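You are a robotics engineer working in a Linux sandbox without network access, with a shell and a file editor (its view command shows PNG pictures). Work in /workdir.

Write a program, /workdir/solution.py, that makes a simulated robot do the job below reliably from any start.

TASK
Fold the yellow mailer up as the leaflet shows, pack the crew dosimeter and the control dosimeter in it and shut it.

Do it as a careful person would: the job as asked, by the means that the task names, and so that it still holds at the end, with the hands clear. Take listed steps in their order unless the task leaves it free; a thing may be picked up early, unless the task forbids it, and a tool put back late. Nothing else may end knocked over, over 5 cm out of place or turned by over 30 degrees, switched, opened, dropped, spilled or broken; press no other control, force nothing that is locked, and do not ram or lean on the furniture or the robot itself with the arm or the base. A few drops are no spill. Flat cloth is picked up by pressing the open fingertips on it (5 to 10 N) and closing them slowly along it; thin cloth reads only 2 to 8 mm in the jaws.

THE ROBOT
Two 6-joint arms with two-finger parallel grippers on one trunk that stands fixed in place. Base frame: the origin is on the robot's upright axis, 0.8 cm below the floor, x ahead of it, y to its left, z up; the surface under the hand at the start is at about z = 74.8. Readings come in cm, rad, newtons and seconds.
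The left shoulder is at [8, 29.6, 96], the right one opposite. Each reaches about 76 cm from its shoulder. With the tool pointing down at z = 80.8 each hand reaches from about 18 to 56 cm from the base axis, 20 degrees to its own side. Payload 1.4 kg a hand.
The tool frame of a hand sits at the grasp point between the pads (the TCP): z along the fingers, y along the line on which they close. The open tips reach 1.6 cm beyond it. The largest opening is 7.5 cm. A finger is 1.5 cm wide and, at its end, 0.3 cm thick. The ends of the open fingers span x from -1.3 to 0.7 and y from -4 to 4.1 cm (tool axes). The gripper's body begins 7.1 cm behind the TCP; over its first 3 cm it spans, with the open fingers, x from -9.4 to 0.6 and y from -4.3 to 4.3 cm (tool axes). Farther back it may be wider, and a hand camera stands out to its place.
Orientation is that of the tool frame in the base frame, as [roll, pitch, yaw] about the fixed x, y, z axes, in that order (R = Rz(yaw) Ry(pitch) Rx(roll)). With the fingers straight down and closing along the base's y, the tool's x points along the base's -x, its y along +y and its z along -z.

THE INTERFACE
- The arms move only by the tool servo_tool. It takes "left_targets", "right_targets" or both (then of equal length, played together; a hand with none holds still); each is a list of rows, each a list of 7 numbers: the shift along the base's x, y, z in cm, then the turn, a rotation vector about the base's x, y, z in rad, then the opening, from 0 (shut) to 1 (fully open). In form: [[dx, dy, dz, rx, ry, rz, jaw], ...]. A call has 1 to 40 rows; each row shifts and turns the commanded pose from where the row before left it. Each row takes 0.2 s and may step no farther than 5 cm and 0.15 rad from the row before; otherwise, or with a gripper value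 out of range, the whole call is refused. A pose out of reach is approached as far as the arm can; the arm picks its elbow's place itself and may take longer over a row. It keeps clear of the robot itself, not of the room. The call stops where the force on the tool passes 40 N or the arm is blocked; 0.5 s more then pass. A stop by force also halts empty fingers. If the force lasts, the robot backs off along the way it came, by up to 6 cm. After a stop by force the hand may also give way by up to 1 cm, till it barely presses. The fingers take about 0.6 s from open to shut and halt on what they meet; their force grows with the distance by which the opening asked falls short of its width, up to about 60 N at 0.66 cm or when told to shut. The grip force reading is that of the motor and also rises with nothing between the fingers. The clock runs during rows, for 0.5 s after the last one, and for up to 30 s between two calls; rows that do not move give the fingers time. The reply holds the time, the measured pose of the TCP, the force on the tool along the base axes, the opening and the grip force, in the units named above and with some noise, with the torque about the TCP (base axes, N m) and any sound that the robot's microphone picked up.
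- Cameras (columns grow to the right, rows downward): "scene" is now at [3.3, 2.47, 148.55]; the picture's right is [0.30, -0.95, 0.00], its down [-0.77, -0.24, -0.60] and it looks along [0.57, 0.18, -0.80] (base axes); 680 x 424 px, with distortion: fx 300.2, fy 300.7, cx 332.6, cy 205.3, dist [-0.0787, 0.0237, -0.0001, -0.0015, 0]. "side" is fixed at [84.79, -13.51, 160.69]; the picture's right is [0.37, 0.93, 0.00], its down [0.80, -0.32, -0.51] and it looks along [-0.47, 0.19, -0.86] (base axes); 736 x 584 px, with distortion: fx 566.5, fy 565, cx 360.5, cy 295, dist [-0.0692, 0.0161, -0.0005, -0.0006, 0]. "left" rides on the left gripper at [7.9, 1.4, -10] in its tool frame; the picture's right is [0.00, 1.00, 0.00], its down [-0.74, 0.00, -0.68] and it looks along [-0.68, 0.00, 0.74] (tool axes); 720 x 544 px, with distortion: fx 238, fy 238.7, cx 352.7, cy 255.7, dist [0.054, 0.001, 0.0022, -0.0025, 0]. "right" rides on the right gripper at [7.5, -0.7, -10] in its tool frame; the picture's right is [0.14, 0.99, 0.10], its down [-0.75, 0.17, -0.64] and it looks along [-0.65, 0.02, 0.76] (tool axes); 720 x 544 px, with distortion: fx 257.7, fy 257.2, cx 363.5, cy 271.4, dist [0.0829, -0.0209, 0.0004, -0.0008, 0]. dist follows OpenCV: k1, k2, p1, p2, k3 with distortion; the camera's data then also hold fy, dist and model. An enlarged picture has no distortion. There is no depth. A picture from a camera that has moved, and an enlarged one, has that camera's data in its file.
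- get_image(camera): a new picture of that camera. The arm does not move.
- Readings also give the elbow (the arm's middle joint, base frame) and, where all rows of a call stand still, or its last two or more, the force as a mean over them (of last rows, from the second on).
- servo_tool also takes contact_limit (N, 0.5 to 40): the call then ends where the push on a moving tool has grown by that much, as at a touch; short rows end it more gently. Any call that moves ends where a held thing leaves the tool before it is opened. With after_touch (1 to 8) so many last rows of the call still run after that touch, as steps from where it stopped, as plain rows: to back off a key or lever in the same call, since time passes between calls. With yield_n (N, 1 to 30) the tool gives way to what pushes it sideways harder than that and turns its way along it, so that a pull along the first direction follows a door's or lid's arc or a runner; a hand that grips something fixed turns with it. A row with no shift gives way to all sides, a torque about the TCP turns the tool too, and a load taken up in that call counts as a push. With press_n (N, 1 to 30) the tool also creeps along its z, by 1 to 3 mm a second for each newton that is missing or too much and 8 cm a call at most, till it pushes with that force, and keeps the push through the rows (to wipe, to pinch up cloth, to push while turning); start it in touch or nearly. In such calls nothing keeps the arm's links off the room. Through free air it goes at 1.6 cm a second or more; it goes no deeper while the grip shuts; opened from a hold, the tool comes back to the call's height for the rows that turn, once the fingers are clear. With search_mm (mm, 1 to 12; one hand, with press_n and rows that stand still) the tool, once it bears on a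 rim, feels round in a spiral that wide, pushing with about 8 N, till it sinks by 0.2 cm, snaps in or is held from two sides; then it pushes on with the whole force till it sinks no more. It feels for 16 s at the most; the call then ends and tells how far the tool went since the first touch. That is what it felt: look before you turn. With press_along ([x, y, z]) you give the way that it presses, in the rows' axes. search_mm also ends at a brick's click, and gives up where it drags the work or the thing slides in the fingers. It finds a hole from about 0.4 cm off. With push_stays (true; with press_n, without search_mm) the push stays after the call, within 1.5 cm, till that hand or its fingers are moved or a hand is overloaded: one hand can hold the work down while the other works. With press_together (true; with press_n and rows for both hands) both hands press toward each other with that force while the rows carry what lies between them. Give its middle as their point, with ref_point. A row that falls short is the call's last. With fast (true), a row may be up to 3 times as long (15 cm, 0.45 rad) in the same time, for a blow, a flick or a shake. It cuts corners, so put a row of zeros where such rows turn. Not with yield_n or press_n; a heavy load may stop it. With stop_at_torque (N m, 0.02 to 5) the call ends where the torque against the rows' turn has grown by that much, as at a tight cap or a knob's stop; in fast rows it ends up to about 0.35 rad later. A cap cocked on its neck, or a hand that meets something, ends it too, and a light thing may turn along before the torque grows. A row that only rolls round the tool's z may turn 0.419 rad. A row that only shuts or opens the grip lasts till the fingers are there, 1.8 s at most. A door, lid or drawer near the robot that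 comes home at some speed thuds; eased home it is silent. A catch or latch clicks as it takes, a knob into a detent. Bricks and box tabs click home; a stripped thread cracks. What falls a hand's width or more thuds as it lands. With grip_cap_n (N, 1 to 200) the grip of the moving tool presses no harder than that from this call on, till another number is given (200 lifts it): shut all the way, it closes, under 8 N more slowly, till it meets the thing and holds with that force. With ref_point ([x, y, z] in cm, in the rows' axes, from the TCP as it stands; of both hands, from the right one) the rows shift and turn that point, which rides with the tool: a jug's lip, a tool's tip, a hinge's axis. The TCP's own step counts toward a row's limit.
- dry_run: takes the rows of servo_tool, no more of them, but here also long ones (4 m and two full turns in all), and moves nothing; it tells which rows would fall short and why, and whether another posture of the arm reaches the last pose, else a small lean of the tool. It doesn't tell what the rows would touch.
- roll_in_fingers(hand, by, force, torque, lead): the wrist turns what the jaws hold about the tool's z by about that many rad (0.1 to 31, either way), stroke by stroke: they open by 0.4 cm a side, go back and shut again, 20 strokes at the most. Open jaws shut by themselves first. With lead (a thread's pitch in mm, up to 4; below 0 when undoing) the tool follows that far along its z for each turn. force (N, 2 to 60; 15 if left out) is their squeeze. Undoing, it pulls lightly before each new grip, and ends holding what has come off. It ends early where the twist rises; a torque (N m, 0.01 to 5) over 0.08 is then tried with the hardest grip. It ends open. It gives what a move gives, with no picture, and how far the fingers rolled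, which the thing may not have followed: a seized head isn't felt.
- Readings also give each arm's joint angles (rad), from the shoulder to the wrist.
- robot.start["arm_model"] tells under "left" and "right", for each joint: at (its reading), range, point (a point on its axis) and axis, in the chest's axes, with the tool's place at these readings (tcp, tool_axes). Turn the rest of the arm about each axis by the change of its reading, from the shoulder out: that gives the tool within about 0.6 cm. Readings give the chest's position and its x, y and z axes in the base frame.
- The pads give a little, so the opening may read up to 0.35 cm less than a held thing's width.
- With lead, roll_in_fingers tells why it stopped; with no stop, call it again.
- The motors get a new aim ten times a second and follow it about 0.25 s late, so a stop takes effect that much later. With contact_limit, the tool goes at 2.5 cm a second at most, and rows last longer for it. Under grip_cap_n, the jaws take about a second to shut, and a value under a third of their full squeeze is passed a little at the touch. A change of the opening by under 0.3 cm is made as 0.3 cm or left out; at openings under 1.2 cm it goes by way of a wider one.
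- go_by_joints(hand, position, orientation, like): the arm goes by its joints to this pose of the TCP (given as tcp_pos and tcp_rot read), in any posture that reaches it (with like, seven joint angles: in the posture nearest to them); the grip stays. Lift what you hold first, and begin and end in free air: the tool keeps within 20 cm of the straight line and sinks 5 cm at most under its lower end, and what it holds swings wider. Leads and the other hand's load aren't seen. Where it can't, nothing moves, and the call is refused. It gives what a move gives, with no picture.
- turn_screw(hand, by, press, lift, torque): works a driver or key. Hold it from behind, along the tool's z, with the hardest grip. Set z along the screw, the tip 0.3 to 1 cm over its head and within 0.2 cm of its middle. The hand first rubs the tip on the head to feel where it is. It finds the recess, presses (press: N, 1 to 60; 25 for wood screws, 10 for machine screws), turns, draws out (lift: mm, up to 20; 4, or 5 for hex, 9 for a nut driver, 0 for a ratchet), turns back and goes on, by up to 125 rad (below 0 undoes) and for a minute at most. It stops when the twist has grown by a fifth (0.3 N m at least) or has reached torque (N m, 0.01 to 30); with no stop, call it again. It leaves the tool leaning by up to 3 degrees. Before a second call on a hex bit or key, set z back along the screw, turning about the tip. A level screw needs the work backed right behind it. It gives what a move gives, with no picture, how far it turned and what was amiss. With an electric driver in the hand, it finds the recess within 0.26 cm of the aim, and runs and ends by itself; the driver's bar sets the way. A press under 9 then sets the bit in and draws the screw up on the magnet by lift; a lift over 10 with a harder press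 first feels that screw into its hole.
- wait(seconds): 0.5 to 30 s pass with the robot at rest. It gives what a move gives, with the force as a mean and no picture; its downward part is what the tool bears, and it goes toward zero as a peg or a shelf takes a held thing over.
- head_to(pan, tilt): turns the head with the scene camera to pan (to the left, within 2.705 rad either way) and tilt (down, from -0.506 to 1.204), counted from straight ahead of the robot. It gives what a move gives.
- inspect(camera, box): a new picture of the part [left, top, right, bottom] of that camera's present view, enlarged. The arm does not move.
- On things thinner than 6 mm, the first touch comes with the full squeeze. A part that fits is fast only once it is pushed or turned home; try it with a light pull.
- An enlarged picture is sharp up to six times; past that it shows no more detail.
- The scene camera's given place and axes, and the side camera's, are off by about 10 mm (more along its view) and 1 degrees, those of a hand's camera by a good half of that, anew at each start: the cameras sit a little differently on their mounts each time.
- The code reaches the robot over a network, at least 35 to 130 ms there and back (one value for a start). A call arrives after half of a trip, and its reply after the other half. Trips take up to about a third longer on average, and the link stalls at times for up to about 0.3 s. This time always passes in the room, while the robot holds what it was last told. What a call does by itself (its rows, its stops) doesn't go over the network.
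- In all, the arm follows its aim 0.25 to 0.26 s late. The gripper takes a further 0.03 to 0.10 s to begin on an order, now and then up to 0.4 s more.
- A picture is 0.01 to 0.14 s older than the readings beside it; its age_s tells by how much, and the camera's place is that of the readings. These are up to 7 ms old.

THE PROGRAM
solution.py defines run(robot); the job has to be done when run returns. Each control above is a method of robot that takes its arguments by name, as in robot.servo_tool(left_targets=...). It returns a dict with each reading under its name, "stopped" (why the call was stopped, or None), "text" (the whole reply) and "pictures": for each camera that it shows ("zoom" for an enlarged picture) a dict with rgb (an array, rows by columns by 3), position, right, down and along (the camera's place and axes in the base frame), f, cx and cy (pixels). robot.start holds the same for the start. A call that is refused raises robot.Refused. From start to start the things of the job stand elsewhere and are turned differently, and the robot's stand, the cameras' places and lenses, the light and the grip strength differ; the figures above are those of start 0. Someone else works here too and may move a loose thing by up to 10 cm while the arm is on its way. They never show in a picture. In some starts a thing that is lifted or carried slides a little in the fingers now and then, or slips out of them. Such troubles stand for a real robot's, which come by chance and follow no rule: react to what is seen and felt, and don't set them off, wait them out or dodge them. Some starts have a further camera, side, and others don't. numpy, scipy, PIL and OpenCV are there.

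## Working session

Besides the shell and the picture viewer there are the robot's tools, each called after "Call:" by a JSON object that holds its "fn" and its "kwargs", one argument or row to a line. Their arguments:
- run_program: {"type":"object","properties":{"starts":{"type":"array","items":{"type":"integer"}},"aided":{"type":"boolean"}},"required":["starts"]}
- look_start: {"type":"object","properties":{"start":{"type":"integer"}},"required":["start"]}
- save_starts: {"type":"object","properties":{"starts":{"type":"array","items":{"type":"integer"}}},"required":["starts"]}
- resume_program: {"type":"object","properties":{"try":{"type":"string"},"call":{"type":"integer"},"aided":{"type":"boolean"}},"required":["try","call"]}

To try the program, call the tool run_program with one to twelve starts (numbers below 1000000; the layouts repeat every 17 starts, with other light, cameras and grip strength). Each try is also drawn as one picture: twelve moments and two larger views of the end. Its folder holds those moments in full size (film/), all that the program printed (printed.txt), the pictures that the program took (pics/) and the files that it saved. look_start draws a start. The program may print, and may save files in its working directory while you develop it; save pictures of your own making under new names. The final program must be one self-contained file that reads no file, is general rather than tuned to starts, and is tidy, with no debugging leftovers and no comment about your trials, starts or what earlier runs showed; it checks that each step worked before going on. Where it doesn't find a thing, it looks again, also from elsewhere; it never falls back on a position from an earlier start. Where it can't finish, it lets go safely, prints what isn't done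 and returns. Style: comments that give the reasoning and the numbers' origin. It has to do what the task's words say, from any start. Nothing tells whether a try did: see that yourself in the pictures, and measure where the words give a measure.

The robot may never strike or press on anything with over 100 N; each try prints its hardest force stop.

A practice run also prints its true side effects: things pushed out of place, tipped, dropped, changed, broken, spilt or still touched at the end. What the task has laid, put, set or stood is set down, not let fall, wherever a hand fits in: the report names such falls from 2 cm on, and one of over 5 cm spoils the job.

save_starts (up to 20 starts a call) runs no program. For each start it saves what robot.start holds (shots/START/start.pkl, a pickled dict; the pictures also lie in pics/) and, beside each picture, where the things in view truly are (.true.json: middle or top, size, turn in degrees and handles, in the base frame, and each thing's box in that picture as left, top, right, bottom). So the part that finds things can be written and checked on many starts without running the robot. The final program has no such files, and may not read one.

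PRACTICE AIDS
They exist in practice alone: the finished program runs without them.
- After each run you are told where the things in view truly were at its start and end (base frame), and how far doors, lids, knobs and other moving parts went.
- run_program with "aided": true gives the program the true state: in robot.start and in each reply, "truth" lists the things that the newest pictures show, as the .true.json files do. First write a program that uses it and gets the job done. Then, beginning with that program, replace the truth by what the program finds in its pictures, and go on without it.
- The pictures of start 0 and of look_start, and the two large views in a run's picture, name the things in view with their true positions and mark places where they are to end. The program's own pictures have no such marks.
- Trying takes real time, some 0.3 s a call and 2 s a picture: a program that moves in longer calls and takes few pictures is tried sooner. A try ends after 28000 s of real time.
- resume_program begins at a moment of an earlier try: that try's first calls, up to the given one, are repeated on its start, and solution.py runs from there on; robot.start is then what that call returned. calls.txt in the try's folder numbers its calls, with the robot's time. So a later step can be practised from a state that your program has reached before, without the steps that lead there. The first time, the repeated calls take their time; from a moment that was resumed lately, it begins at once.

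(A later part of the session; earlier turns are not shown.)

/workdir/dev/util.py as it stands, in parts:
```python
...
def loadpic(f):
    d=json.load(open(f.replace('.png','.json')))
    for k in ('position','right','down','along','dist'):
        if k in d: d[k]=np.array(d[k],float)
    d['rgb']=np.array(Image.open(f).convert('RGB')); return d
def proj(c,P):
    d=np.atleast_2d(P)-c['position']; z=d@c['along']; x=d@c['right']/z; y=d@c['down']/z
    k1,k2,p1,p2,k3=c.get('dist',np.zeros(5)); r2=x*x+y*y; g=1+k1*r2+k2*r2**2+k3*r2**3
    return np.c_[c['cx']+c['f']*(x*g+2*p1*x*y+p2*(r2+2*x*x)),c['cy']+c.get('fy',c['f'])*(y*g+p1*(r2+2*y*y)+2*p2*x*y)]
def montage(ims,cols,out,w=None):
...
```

```bash
cd /workdir && cat dev/util.py dev/tips.py dev/rect.py; ls runs/027_start2 runs/027_start2/pics; cat runs/027_start2/log.txt | cut -c1-200; ls shots/2 shots/2/pics
```

```text
import numpy as np, json, glob, cv2, pickle, sys, os
from PIL import Image
def loadpic(f):
    d=json.load(open(f.replace('.png','.json')))
    for k in ('position','right','down','along','dist'):
        if k in d: d[k]=np.array(d[k],float)
    d['rgb']=np.array(Image.open(f).convert('RGB')); return d
def proj(c,P):
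    d=np.atleast_2d(P)-c['position']; z=d@c['along']; x=d@c['right']/z; y=d@c['down']/z
    k1,k2,p1,p2,k3=c.get('dist',np.zeros(5)); r2=x*x+y*y; g=1+k1*r2+k2*r2**2+k3*r2**3
    return np.c_[c['cx']+c['f']*(x*g+2*p1*x*y+p2*(r2+2*x*x)),c['cy']+c.get('fy',c['f'])*(y*g+p1*(r2+2*y*y)+2*p2*x*y)]
def montage(ims,cols,out,w=None):
    w=w or max(i.shape[1] for i in ims)
    ims=[cv2.resize(i,(w,int(i.shape[0]*w/i.shape[1])),interpolation=cv2.INTER_AREA) for i in ims]
    rows=[]
    for a in range(0,len(ims),cols):
        h=max(i.shape[0] for i in ims[a:a+cols]); R=np.zeros((h,w*cols,3),np.uint8)
        for k,i in enumerate(ims[a:a+cols]): R[:i.shape[0],k*w:k*w+w]=i
        rows.append(R)
    Image.fromarray(np.vstack(rows)).save(out)
import sys,glob
for f in ('base','kin','aid'): exec(open(f'/workdir/dev/{f}.py').read())
np.set_printoptions(precision=2)
H=pickle.load(open(glob.glob(f'/workdir/runs/{sys.argv[1]}*/hist.pkl')[0],'rb')); h=sys.argv[2]; s=1 if h=='right' else -1
for r in H:
    for t in r.get('truth',[]):
        if t['name']=='yellow mailer': o=np.array([*t['centre'][:2],t['foot_top_z'][0]]); M=rot(Z,t['yaw'])
    if not any(k in r['tag'] for k in sys.argv[3:]): continue
    p=np.array(r[h+'_tcp_pos']); R=Rot.from_euler('xyz',r[h+'_tcp_rot']).as_matrix(); g=r[h+'_finger_gap']
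    f=lambda p,R:M.T@(p+1.6*R[:,2]-s*g/2*R[:,1]-o)
    q=np.delete(r[h+'_joint angles'],2); qc=ik(h,*r['cmd'][h])
    print(r['tag'],f(p,R),'cmd',f(*r['cmd'][h]),'q',q,'dq',np.degrees(q-qc).round(1))
import sys; sys.path.insert(0,'/workdir/dev')
from util import *
from scipy.spatial.transform import Rotation as Rot
ims=[]
for s in (2,0,3,12):
    d=f'/workdir/runs/015_start{s}/'
    c=loadpic(d+'pics/004_zoom.png'); T=json.load(open(d+'truth.json')); m=T['yellow mailer']
    M=Rot.from_euler('z',m['yaw'],degrees=True).as_matrix(); o=np.array(m['centre'])
    k=20
    xs=np.arange(-23,23,1/k); ys=np.arange(32,-14,-1/k)
    gx,gy=np.meshgrid(xs,ys); P=o+np.c_[gx.ravel(),gy.ravel(),0*gx.ravel()+0.1]@M.T
    uv=proj(c,P).astype(np.float32)
    im=cv2.remap(c['rgb'],uv[:,0].reshape(gx.shape),uv[:,1].reshape(gx.shape),cv2.INTER_CUBIC)
    ims.append(im); print(s,m)
    for n,t in T.items():
        if 'pivot' in t: print('   ',n,(M.T@(np.array(t['pivot'])-o)).round(2),(M.T@(np.array(t['centre'])-o)).round(2))
montage(ims,2,'/tmp/a.png')
runs/027_start2:
calls.txt
film
film.png
hist.pkl
log.txt
pics
printed.txt
solution.py

runs/027_start2/pics:
000_left.json
000_left.png
000_right.json
000_right.png
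000_scene.json
000_scene.png
000_side.json
000_side.png
003_side.json
003_side.png
004_scene.json
004_scene.png
019_zoom.json
019_zoom.png
025_zoom.json
025_zoom.png
030_zoom.json
030_zoom.png
037_zoom.json
037_zoom.png
040_zoom.json
040_zoom.png
042_zoom.json
042_zoom.png
047_zoom.json
047_zoom.png
054_zoom.json
054_zoom.png
056_zoom.json
056_zoom.png
058_zoom.json
058_zoom.png
060_zoom.json
060_zoom.png
064_zoom.json
064_zoom.png
068_zoom.json
068_zoom.png
069_zoom.json
069_zoom.png
1.8 park | l e[-0.1  0.1  0. ] F[1. 0. 0.] g0.0 | r e[ 0.1 -0.1 -0.1] F[ 2. -1.  0.] g0.0 :: [41.5, 1.8, 74.5] -86/0 
slide -4.0 [-12.   0.   0.] [12. -2.  0.] 5.853918777118032
6.0 slide above | l e[ 0.1 -0.1  0.4] F[ 0. -0.  1.] g0.0 | r e[0.1 0.2 0.4] F[-1. -0.  1.] g0.0 :: [41.5, 1.8, 74.5] -86/0 
8.3 slid | l e[-1.1  0.7  1.1] F[-2.  2.  4.] g0.0 | r e[-0.   1.3  1.2] F[-1.  2.  4.] g0.0 :: [42.9, 0.5, 74.5] -90/0 
   tips [0.  0.1 0.2] [0.  0.1 0.2]
10.3 slide up | l e[-0.1  0.2 -0.4] F[ 2. -1. -0.] g0.0 | r e[-0.2 -0.  -0.4] F[ 2.  2. -1.] g0.0 :: [42.9, 0.5, 74.5] -90/0 
11.9 placed | l e[-0.1  0.2  0. ] F[ 1. -0. -0.] g0.0 | r e[-0.3  0.  -0.5] F[-2. -1. -1.] g0.0 :: [42.9, 0.5, 74.5] -90/0 
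15.2 hold above | r e[0. 0. 0.] F[-2. -1.  1.] g0.0 right hand out of reach, approached as far as the arm can: row 13 (row 13: the arm can't t :: [42.9, 0.5, 74.5] -90/0 
20.6 hold | r e[3.8 2.8 6.9] F[ 1.  1. 16.] g0.0 :: [43.0, 0.6, 74.5] -90/0 
23.1 edge above | l e[0. 0. 0.] F[-1. -1.  0.] g0.0 left hand out of reach, approached as far as the arm can: row 10 (row 10: the arm would me :: [43.0, 0.6, 74.5] -90/0 
23.9 edge push | l e[0. 0. 0.] F[-1. -0.  0.] g0.0 left hand out of reach, approached as far as the arm can: row 1 (row 1: the arm would meet :: [43.0, 0.6, 74.5] -90/0 
   contact [ 3.8 -0.4  7.2]
29.1 edge up | l e[-2.6  0.2 -2.4] F[-0.  0.  0.] g0.0 :: [43.0, 0.6, 74.5] -90/0 
30.5 edge off | l e[0. 0. 0.] F[ 1. -1.  1.] g0.0 left hand out of reach, approached as far as the arm can: row 4 (row 4: the arm would meet :: [43.0, 0.6, 74.5] -90/0 
31.9 edge above | l e[0. 0. 0.] F[-0. -0.  0.] g0.59 left hand out of reach, approached as far as the arm can: row 1 (row 1: the arm would meet :: [43.0, 0.6, 74.5] -90/0 
33.2 edge push | l e[0. 0. 0.] F[-0.  0. -1.] g4.0 left hand out of reach, approached as far as the arm can: row 1 (row 1: the arm would meet :: [43.0, 0.6, 74.5] -90/0 
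   contact [ 1.1 -4.7  4.2]
34.4 edge up | l e[0. 0. 0.] F[-0.  1. -0.] g4.0 left hand out of reach, approached as far as the arm can: row 3 (row 3: the arm would meet :: [43.0, 0.6, 74.5] -90/0 
35.5 edge off | l e[0. 0. 0.] F[-0.  0. -0.] g4.0 left hand out of reach, approached as far as the arm can: row 3 (row 3: the arm would meet :: [43.0, 0.6, 74.5] -90/0 
36.4 edge above | l e[0. 0. 0.] F[ 1. -1.  0.] g3.2 left hand out of reach, approached as far as the arm can: row 1 (row 1: the arm would meet :: [43.0, 0.6, 74.5] -90/0 
37.7 edge push | l e[0. 0. 0.] F[ 0. -1. -0.] g0.0 left hand out of reach, approached as far as the arm can: row 1 (row 1: the arm would meet :: [43.0, 0.6, 74.5] -90/0 
   contact [ 1.6 -2.7  4.8]
38.5 edge up | l e[0. 0. 0.] F[ 1. -0.  1.] g0.0 left hand out of reach, approached as far as the arm can: row 1 (row 1: the arm would meet :: [43.0, 0.6, 74.5] -90/0 
39.3 edge off | l e[0. 0. 0.] F[-0.  0.  0.] g0.0 left hand out of reach, approached as far as the arm can: row 1 (row 1: the arm would meet :: [43.0, 0.6, 74.5] -90/0 
40.6 edge above | l e[0. 0. 0.] F[-1.  1.  0.] g1.0 left hand out of reach, approached as far as the arm can: row 1 (row 1: the arm would meet :: [43.0, 0.6, 74.5] -90/0 
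41.9 edge push | l e[0. 0. 0.] F[ 0.  1. -0.] g5.0 left hand out of reach, approached as far as the arm can: row 1 (row 1: the arm would meet :: [43.0, 0.6, 74.5] -90/0 
   contact [ 0.8 -5.   5.1]
45.1 edge up | l e[0. 0. 0.] F[ 0.  1. -1.] g5.0 left hand out of reach, approached as far as the arm can: row 13 (row 13: the arm would me :: [43.0, 0.6, 74.5] -90/0 
45.9 edge off | l e[0. 0. 0.] F[-1. -0.  1.] g5.0 left hand out of reach, approached as far as the arm can: row 1 (row 1: the arm would meet :: [43.0, 0.6, 74.5] -90/0 
46.8 round wall | l e[0. 0. 0.] F[ 0. -0. -0.] g5.0 left hand out of reach, approached as far as the arm can: row 1 (row 1: the arm would meet :: [43.0, 0.6, 74.5] -90/0 
48.5 pinch | l e[0. 0. 0.] F[-0.  2. -1.] g2.62 left hand out of reach, approached as far as the arm can: row 1 (row 1: the arm would meet :: [43.0, 0.6, 74.5] -90/0 
49.4 page | l e[0. 0. 0.] F[-1.  2.  0.] g1.39 left hand out of reach, approached as far as the arm can: row 1 (row 1: the arm would meet :: [43.0, 0.6, 74.5] -90/0 
50.3 page back | l e[0. 0. 0.] F[0. 0. 0.] g0.0 left hand out of reach, approached as far as the arm can: row 1 (row 1: the arm would meet :: [43.0, 0.6, 74.5] -90/0 
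51.5 let go | l e[0. 0. 0.] F[1. 1. 0.] g0.41 left hand out of reach, approached as far as the arm can: row 1 (row 1: the arm would meet :: [43.0, 0.6, 74.5] -90/0 
54.3 unhold | r e[-4.  -2.8 -7.4] F[ 1.  1. -0.] g0.0 :: [39.1, -13.2, 74.5] -69/0 
59.6 hold above | l e[ 0.2 -0.1  0.6] F[-0.  2.  1.] g0.0 :: [39.2, -13.2, 74.5] -69/0 
63.4 hold | l e[ 3.9 -6.1  7.5] F[-2.  2. 15.] g0.0 :: [39.6, -13.7, 74.5] -69/0 
64.8 beside | r e[0. 0. 0.] F[4. 0. 0.] g0.0 right hand out of reach, approached as far as the arm can: row 4 (row 4: joint 4 at its en :: [39.6, -13.7, 74.5] -69/0 
65.6 under | r e[0. 0. 0.] F[ 3.  0. -1.] g0.0 right hand out of reach, approached as far as the arm can: row 1 (row 1: joint 4 at its en :: [39.6, -13.7, 74.5] -69/0 
66.5 90 | r e[0. 0. 0.] F[-1. -0.  0.] g0.0 right hand out of reach, approached as far as the arm can: row 1 (row 1: joint 4 at its en :: [39.6, -13.7, 74.5] -69/0 
67.3 128 | r e[0. 0. 0.] F[ 1.  0. -1.] g0.0 right hand out of reach, approached as far as the arm can: row 1 (row 1: joint 4 at its en :: [39.6, -13.7, 74.5] -69/0 
68.6 unhold | l e[0. 0. 0.] F[ 4. -3.  5.] g0.0 left hand out of reach, approached as far as the arm can: row 3 (row 3: the arm would meet :: [39.4, -13.5, 74.5] -69/0 
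71.3 172 | r e[-1.4 -0.2  0.5] F[ 4. -1. -1.] g0.0 :: [39.4, -13.5, 74.5] -69/0 
75.1 press | r e[-1.1  0.5  2.8] F[-1.  1.  5.] g0.0 :: [39.4, -13.5, 74.5] -69/0 
77.6 released | r e[0. 0. 0.] F[-3.  2.  0.] g0.0 right hand out of reach, approached as far as the arm can: row 9 (row 9: joint 4 at its en :: [39.4, -13.5, 74.5] -69/0 
78.4 out | r e[0. 0. 0.] F[ 1. -1. -0.] g0.0 right hand out of reach, approached as far as the arm can: row 1 (row 1: joint 4 at its en :: [39.4, -13.5, 74.5] -69/0 
shots/2:
pics
start.pkl

shots/2/pics:
000_left.json
000_left.png
000_left.true.json
000_right.json
000_right.png
000_right.true.json
000_scene.json
000_scene.png
000_scene.true.json
000_side.json
000_side.png
000_side.true.json
```

View /workdir/start0/pics/000_scene.png

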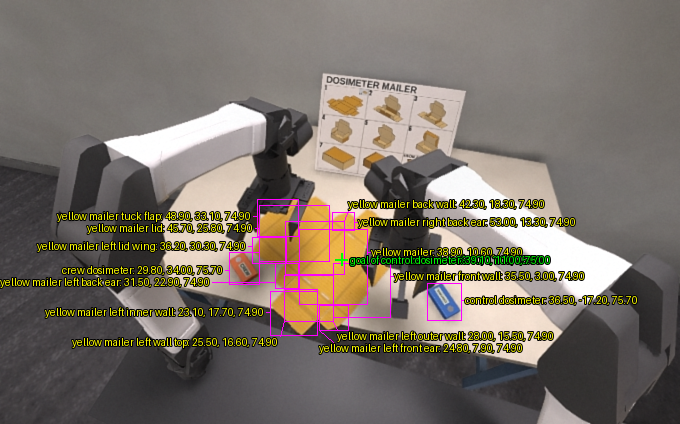

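```bash
cd /workdir && python3 dev/rect.py | head -30; cat runs/015_start2/truth.json | python3 -c "
import json,sys
T=json.load(sys.stdin)
for k,v in T.items(): print(k,v)" | cut -c1-330; ls runs/002_start3/pics runs/015_start2/pics
```

```text
2 {'name': 'yellow mailer', 'centre': [41.5, 1.8, 74.5], 'size': [16.4, 12.9, 0.2], 'yaw': -86.0, 'tilt': 0, 'foot_top_z': [74.4, 74.6]}
    right front ear [ 7.88 -9.17  0.  ] [10.7  -8.97  0.  ]
    right wall top [13.33 -0.03  0.  ] [13.63 -0.05  0.  ]
    right outer wall [8.22 0.03 0.  ] [10.82 -0.06  0.  ]
    right inner wall [13.83 -0.06  0.  ] [16.44 -0.05  0.  ]
    front wall [-0.05 -6.41  0.  ] [-0.13 -9.01  0.  ]
    right back ear [7.95 9.07 0.  ] [10.84  8.87  0.  ]
    left front ear [-8.05 -9.06  0.  ] [-10.84  -8.77   0.  ]
    back wall [0.05 6.51 0.  ] [0.04 9.12 0.  ]
    left outer wall [-8.21  0.07  0.  ] [-10.82   0.06   0.  ]
    left wall top [-13.42   0.14   0.  ] [-13.72   0.16   0.  ]
    right lid wing [ 7.47 17.92  0.  ] [ 9.4  18.29  0.  ]
    left back ear [-7.98  9.18  0.  ] [-10.8    8.98   0.  ]
    left inner wall [-13.92   0.17   0.  ] [-16.43   0.15   0.  ]
0 {'name': 'yellow mailer', 'centre': [38.9, 10.6, 74.9], 'size': [18.8, 11.8, 0.2], 'yaw': -24.0, 'tilt': 0, 'foot_top_z': [74.8, 75.0]}
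    left back ear [-9.2   8.38  0.  ] [-11.76   8.23   0.  ]
    left lid wing [-8.57 16.54  0.  ] [-10.48  16.9    0.  ]
    left outer wall [-9.44  0.06  0.  ] [-11.95   0.04   0.  ]
    front wall [ 0.   -5.91  0.  ] [-0.01 -8.33  0.  ]
    left wall top [-14.37   0.06   0.  ] [-14.68   0.03   0.  ]
    left inner wall [-14.91   0.04   0.  ] [-17.32   0.06   0.  ]
    left front ear [-9.19 -8.36  0.  ] [-11.78  -8.2    0.  ]
    back wall [-0.    5.91  0.  ] [-0.03  8.42  0.  ]
    lid [-1.000e-02  1.083e+01  0.000e+00] [ 0.03 16.65  0.  ]
    right front ear [ 9.2  -8.38  0.  ] [11.76 -8.23  0.  ]
    tuck flap [-2.000e-02  2.243e+01  0.000e+00] [-2.000e-02  2.462e+01  0.000e+00]
    right back ear [9.15 8.45 0.  ] [11.78  8.2   0.  ]
3 {'name': 'yellow mailer', 'centre': [50.0, 9.0, 74.8], 'size': [18.2, 11.4, 0.2], 'yaw': 88.0, 'tilt': 0, 'foot_top_z': [74.7, 74.9]}
    right lid wing [ 8.34 16.2   0.  ] [10.13 16.46  0.  ]
    right back ear [8.92 8.22 0.  ] [11.43  8.    0.  ]
yellow mailer {'name': 'yellow mailer', 'centre': [41.5, 1.8, 74.5], 'size': [16.4, 12.9, 0.2], 'yaw': -86.0, 'tilt': 0, 'foot_top_z': [74.4, 74.6]}
crew dosimeter {'name': 'crew dosimeter', 'centre': [55.3, 28.2, 75.4], 'size': [8.2, 4.6, 1.9], 'yaw': -135.0, 'tilt': 0, 'foot_top_z': [74.4, 76.3]}
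inside {'name': 'yellow mailer inside', 'top': [42.0, 1.9, 74.6], 'size': [12.4, 10.3], 'yaw': -86.0}
control dosimeter {'name': 'control dosimeter', 'centre': [35.5, -31.3, 75.4], 'size': [8.2, 4.6, 1.9], 'yaw': 84.0, 'tilt': 0, 'foot_top_z': [74.4, 76.3]}
right front ear {'name': 'yellow mailer right front ear', 'centre': [33.3, -9.5, 74.5], 'handles': [[33.9, -11.7, 74.5]], 'moves': 'turns', 'axis': [-1.0, -0.06, 0.0], 'pivot': [32.9, -6.7, 74.5], 'now': -0.0, 'shut_open': [90.0, 0.0]}
right wall top {'name': 'yellow mailer right wall top', 'centre': [42.4, -11.8, 74.5], 'moves': 'turns', 'axis': [-1.0, -0.06, 0.0], 'pivot': [42.4, -11.5, 74.5], 'now': 0.0, 'shut_open': [90.0, 0.0]}
right outer wall {'name': 'yellow mailer right outer wall', 'centre': [42.2, -9.0, 74.5], 'moves': 'turns', 'axis': [-1.0, -0.06, 0.0], 'pivot': [42.1, -6.4, 74.5], 'now': 0.0, 'shut_open': [90.0, 0.0]}
right inner wall {'name': 'yellow mailer right inner wall', 'centre': [42.6, -14.6, 74.5], 'handles': [[42.7, -16.3, 74.5]], 'moves': 'turns', 'axis': [-1.0, -0.06, 0.0], 'pivot': [42.4, -12.0, 74.5], 'now': 0.0, 'shut_open': [90.0, 0.0]}
front wall {'name': 'yellow mailer front wall', 'centre': [32.5, 1.3, 74.5], 'moves': 'turns', 'axis': [-0.06, 1.0, 0.0], 'pivot': [35.1, 1.4, 74.5], 'now': 0.0, 'shut_open': [90.0, 0.0]}
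right back ear {'name': 'yellow mailer right back ear', 'centre': [51.1, -8.4, 74.5], 'handles': [[50.9, -10.7, 74.5]], 'moves': 'turns', 'axis': [-1.0, -0.06, 0.0], 'pivot': [51.1, -5.5, 74.5], 'now': 0.0, 'shut_open': [90.0, 0.0]}
left front ear {'name': 'yellow mailer left front ear', 'centre': [32.0, 12.0, 74.5], 'handles': [[32.2, 14.3, 74.5]], 'moves': 'turns', 'axis': [1.0, 0.06, 0.0], 'pivot': [31.9, 9.2, 74.5], 'now': -0.0, 'shut_open': [90.0, 0.0]}
back wall {'name': 'yellow mailer back wall', 'centre': [50.6, 2.4, 74.5], 'moves': 'turns', 'axis': [0.06, -1.0, 0.0], 'pivot': [48.0, 2.2, 74.5], 'now': -0.0, 'shut_open': [90.0, 0.0]}
left outer wall {'name': 'yellow mailer left outer wall', 'centre': [40.8, 12.6, 74.5], 'moves': 'turns', 'axis': [1.0, 0.06, 0.0], 'pivot': [41.0, 10.0, 74.5], 'now': 0.0, 'shut_open': [90.0, 0.0]}
left wall top {'name': 'yellow mailer left wall top', 'centre': [40.7, 15.5, 74.5], 'moves': 'turns', 'axis': [1.0, 0.06, 0.0], 'pivot': [40.7, 15.2, 74.5], 'now': 0.0, 'shut_open': [90.0, 0.0]}
right lid wing {'name': 'yellow mailer right lid wing', 'centre': [60.4, -6.3, 74.5], 'handles': [[61.9, -7.9, 74.5]], 'moves': 'turns', 'axis': [-1.0, -0.06, 0.0], 'pivot': [59.9, -4.4, 74.5], 'now': 0.0, 'shut_open': [90.0, 0.0]}
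left back ear {'name': 'yellow mailer left back ear', 'centre': [49.7, 13.2, 74.5], 'handles': [[49.2, 15.4, 74.5]], 'moves': 'turns', 'axis': [1.0, 0.06, 0.0], 'pivot': [50.1, 10.4, 74.5], 'now': 0.0, 'shut_open': [90.0, 0.0]}
left inner wall {'name': 'yellow mailer left inner wall', 'centre': [40.5, 18.2, 74.5], 'handles': [[40.4, 20.0, 74.5]], 'moves': 'turns', 'axis': [1.0, 0.06, 0.0], 'pivot': [40.7, 15.7, 74.5], 'now': 0.0, 'shut_open': [90.0, 0.0]}
runs/002_start3/pics:
000_left.json
000_left.png
000_right.json
000_right.png
000_scene.json
000_scene.png
000_side.json
000_side.png
001_zoom.json
001_zoom.png
002_zoom.json
002_zoom.png
003_zoom.json
003_zoom.png
004_zoom.json
004_zoom.png
005_zoom.json
005_zoom.png
006_zoom.json
006_zoom.png
007_zoom.json
007_zoom.png

runs/015_start2/pics:
000_left.json
000_left.png
000_right.json
000_right.png
000_scene.json
000_scene.png
000_side.json
000_side.png
003_scene.json
003_scene.png
004_zoom.json
004_zoom.png
```

View /tmp/a.png

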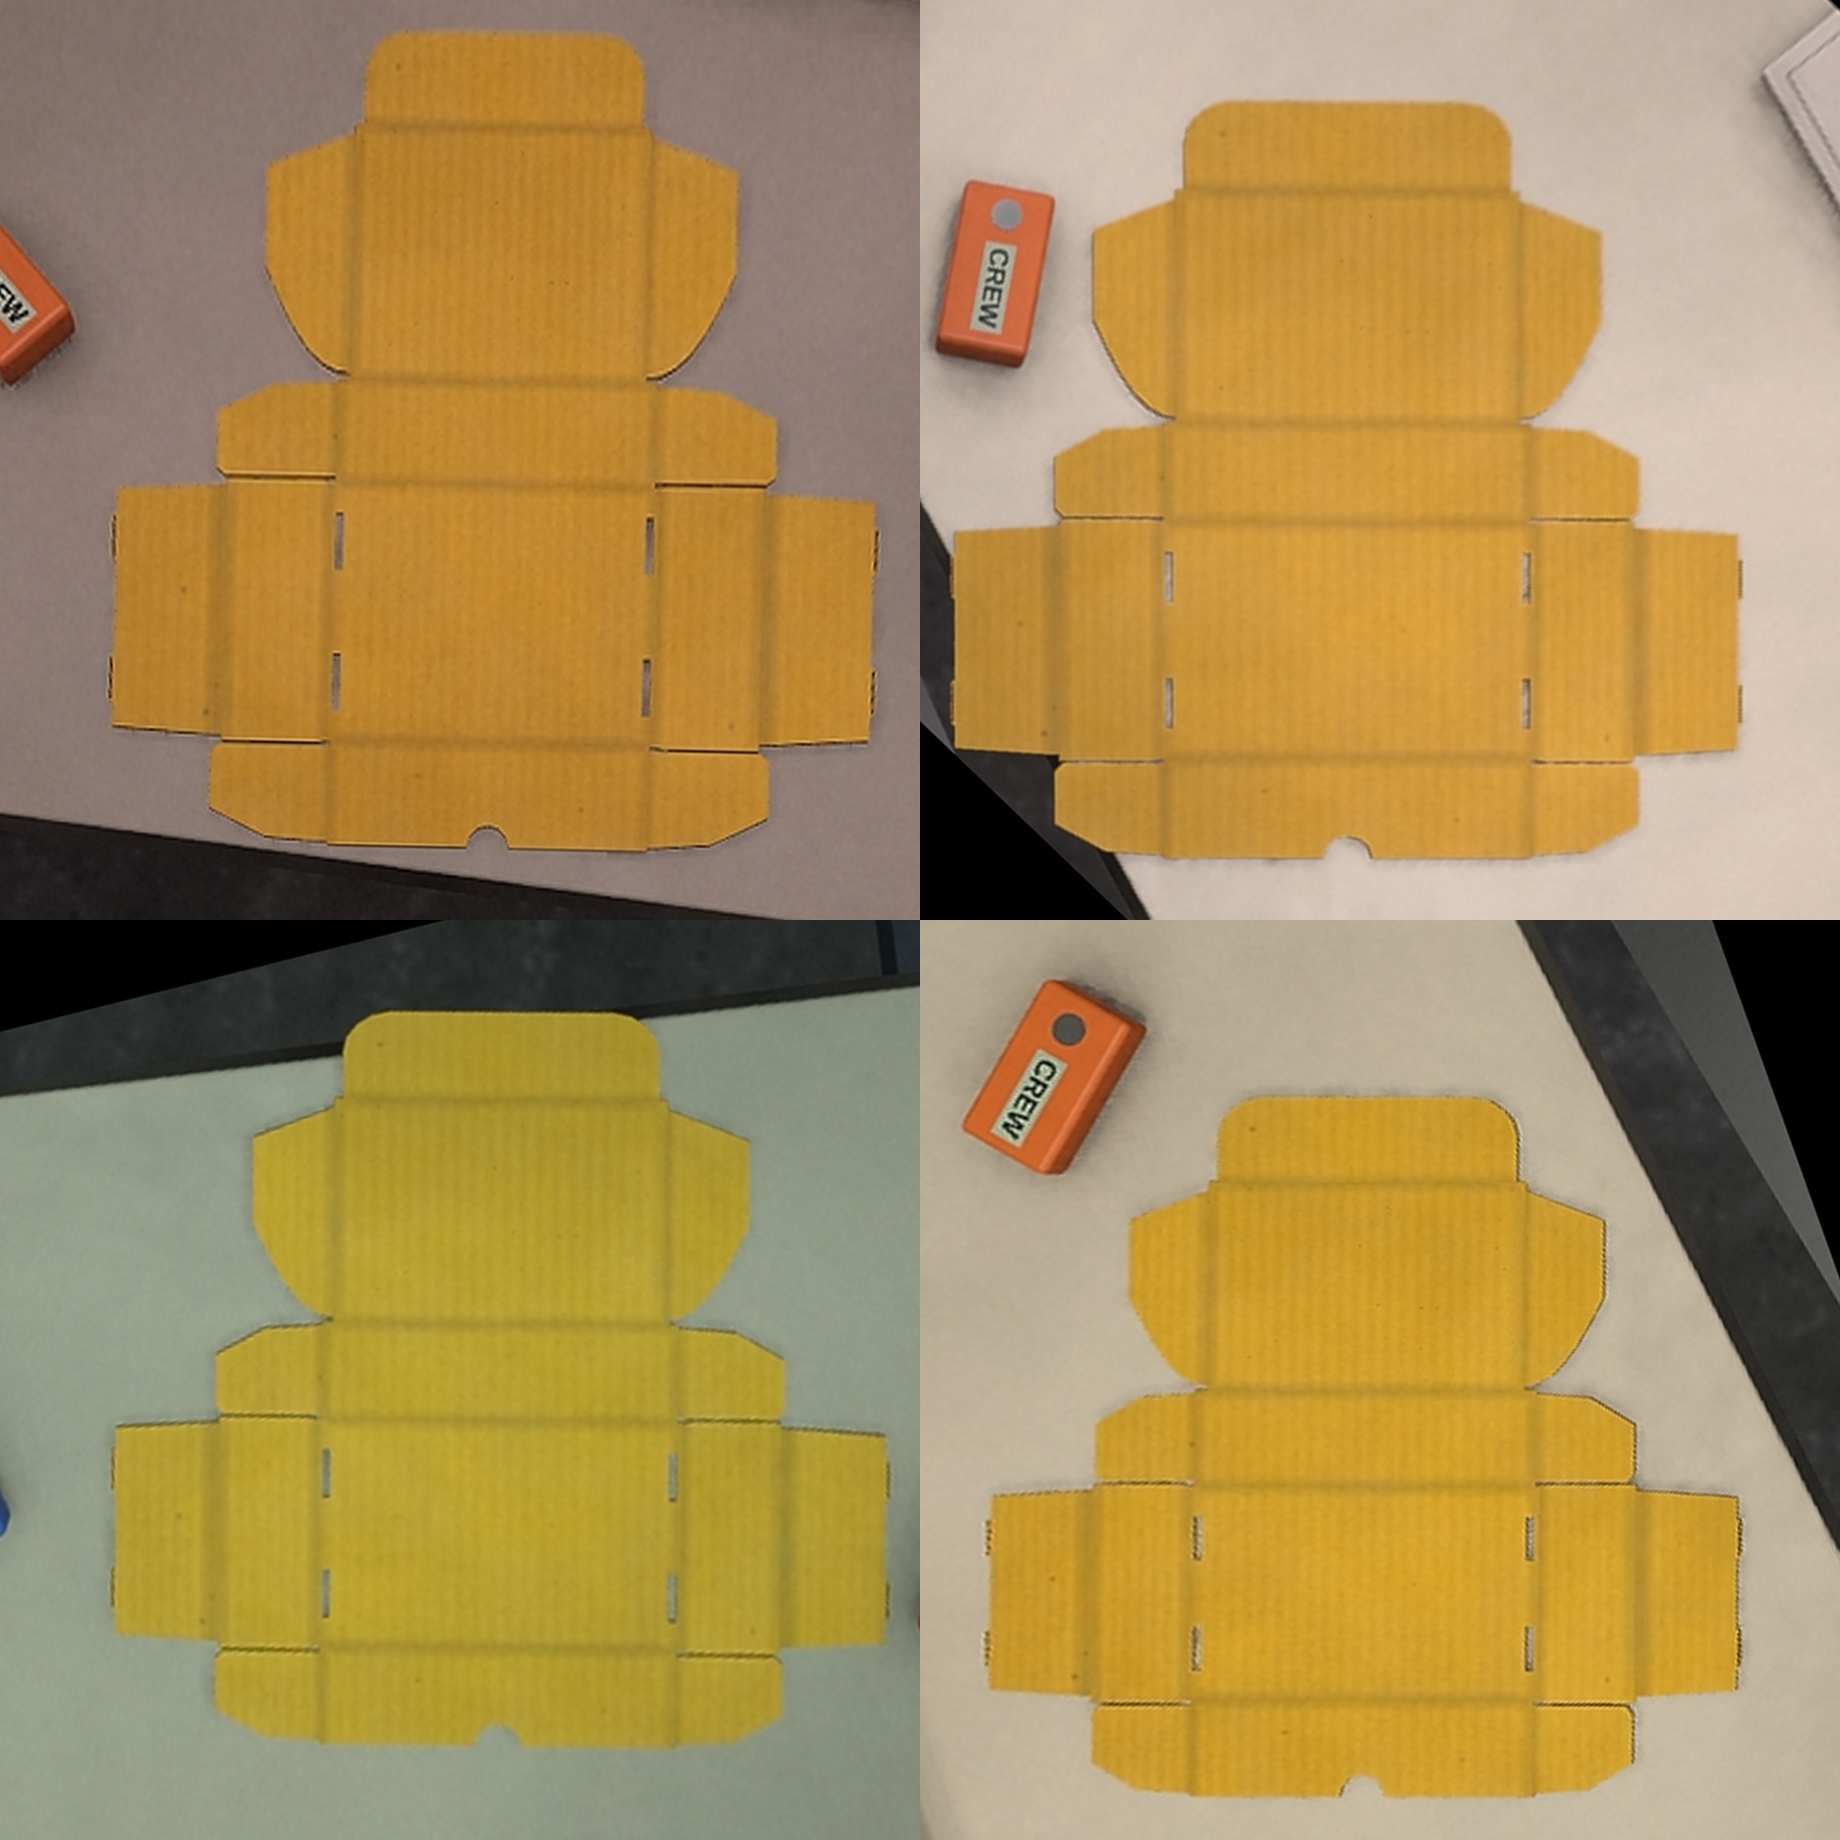

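View /workdir/runs/027_start2/film.png

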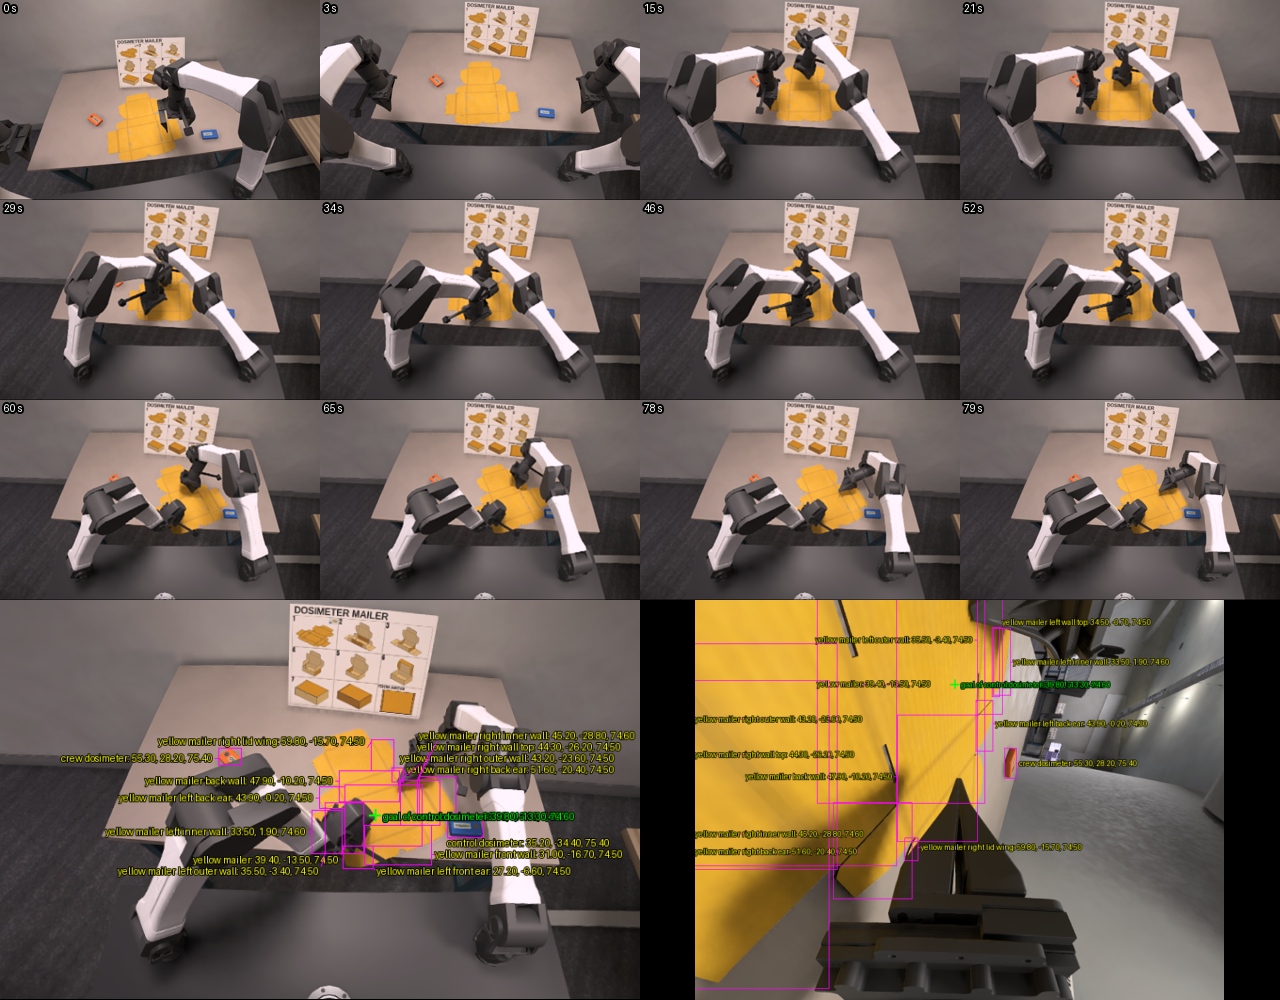

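```bash
cd /workdir
cat > /tmp/t.py <<'E'
import sys; sys.path.insert(0,'/workdir/dev')
from util import *
ims=[]
for s in range(17):
    c=loadpic(f'/workdir/shots/{s}/pics/000_side.png')
    k=2.4
    xs=np.arange(105,-5,-1/k); ys=np.arange(80,-80,-1/k)
    gy,gx=np.meshgrid(ys,xs); P=np.c_[gx.ravel(),gy.ravel(),0*gx.ravel()+74.2]
    c=loadpic(f'/workdir/shots/{s}/pics/000_scene.png')
    uv=proj(c,P).astype(np.float32)
    im=cv2.remap(c['rgb'],uv[:,0].reshape(gx.shape),uv[:,1].reshape(gx.shape),cv2.INTER_LINEAR)
    for x in (20,30,70): cv2.line(im,(0,int((105-x)*k)),(999,int((105-x)*k)),(0,255,255),1)
    cv2.line(im,(int(80*k),0),(int(80*k),999),(0,255,255),1); cv2.putText(im,str(s),(5,20),0,.7,(255,255,255),2)
    ims.append(im)
montage(ims,4,'/tmp/a.png')
montage([loadpic(f'/workdir/shots/{s}/pics/000_side.png')['rgb'] for s in (0,2,5,8)],2,'/tmp/b.png',600)
E
python3 /tmp/t.py
```

```text
(no output)
```

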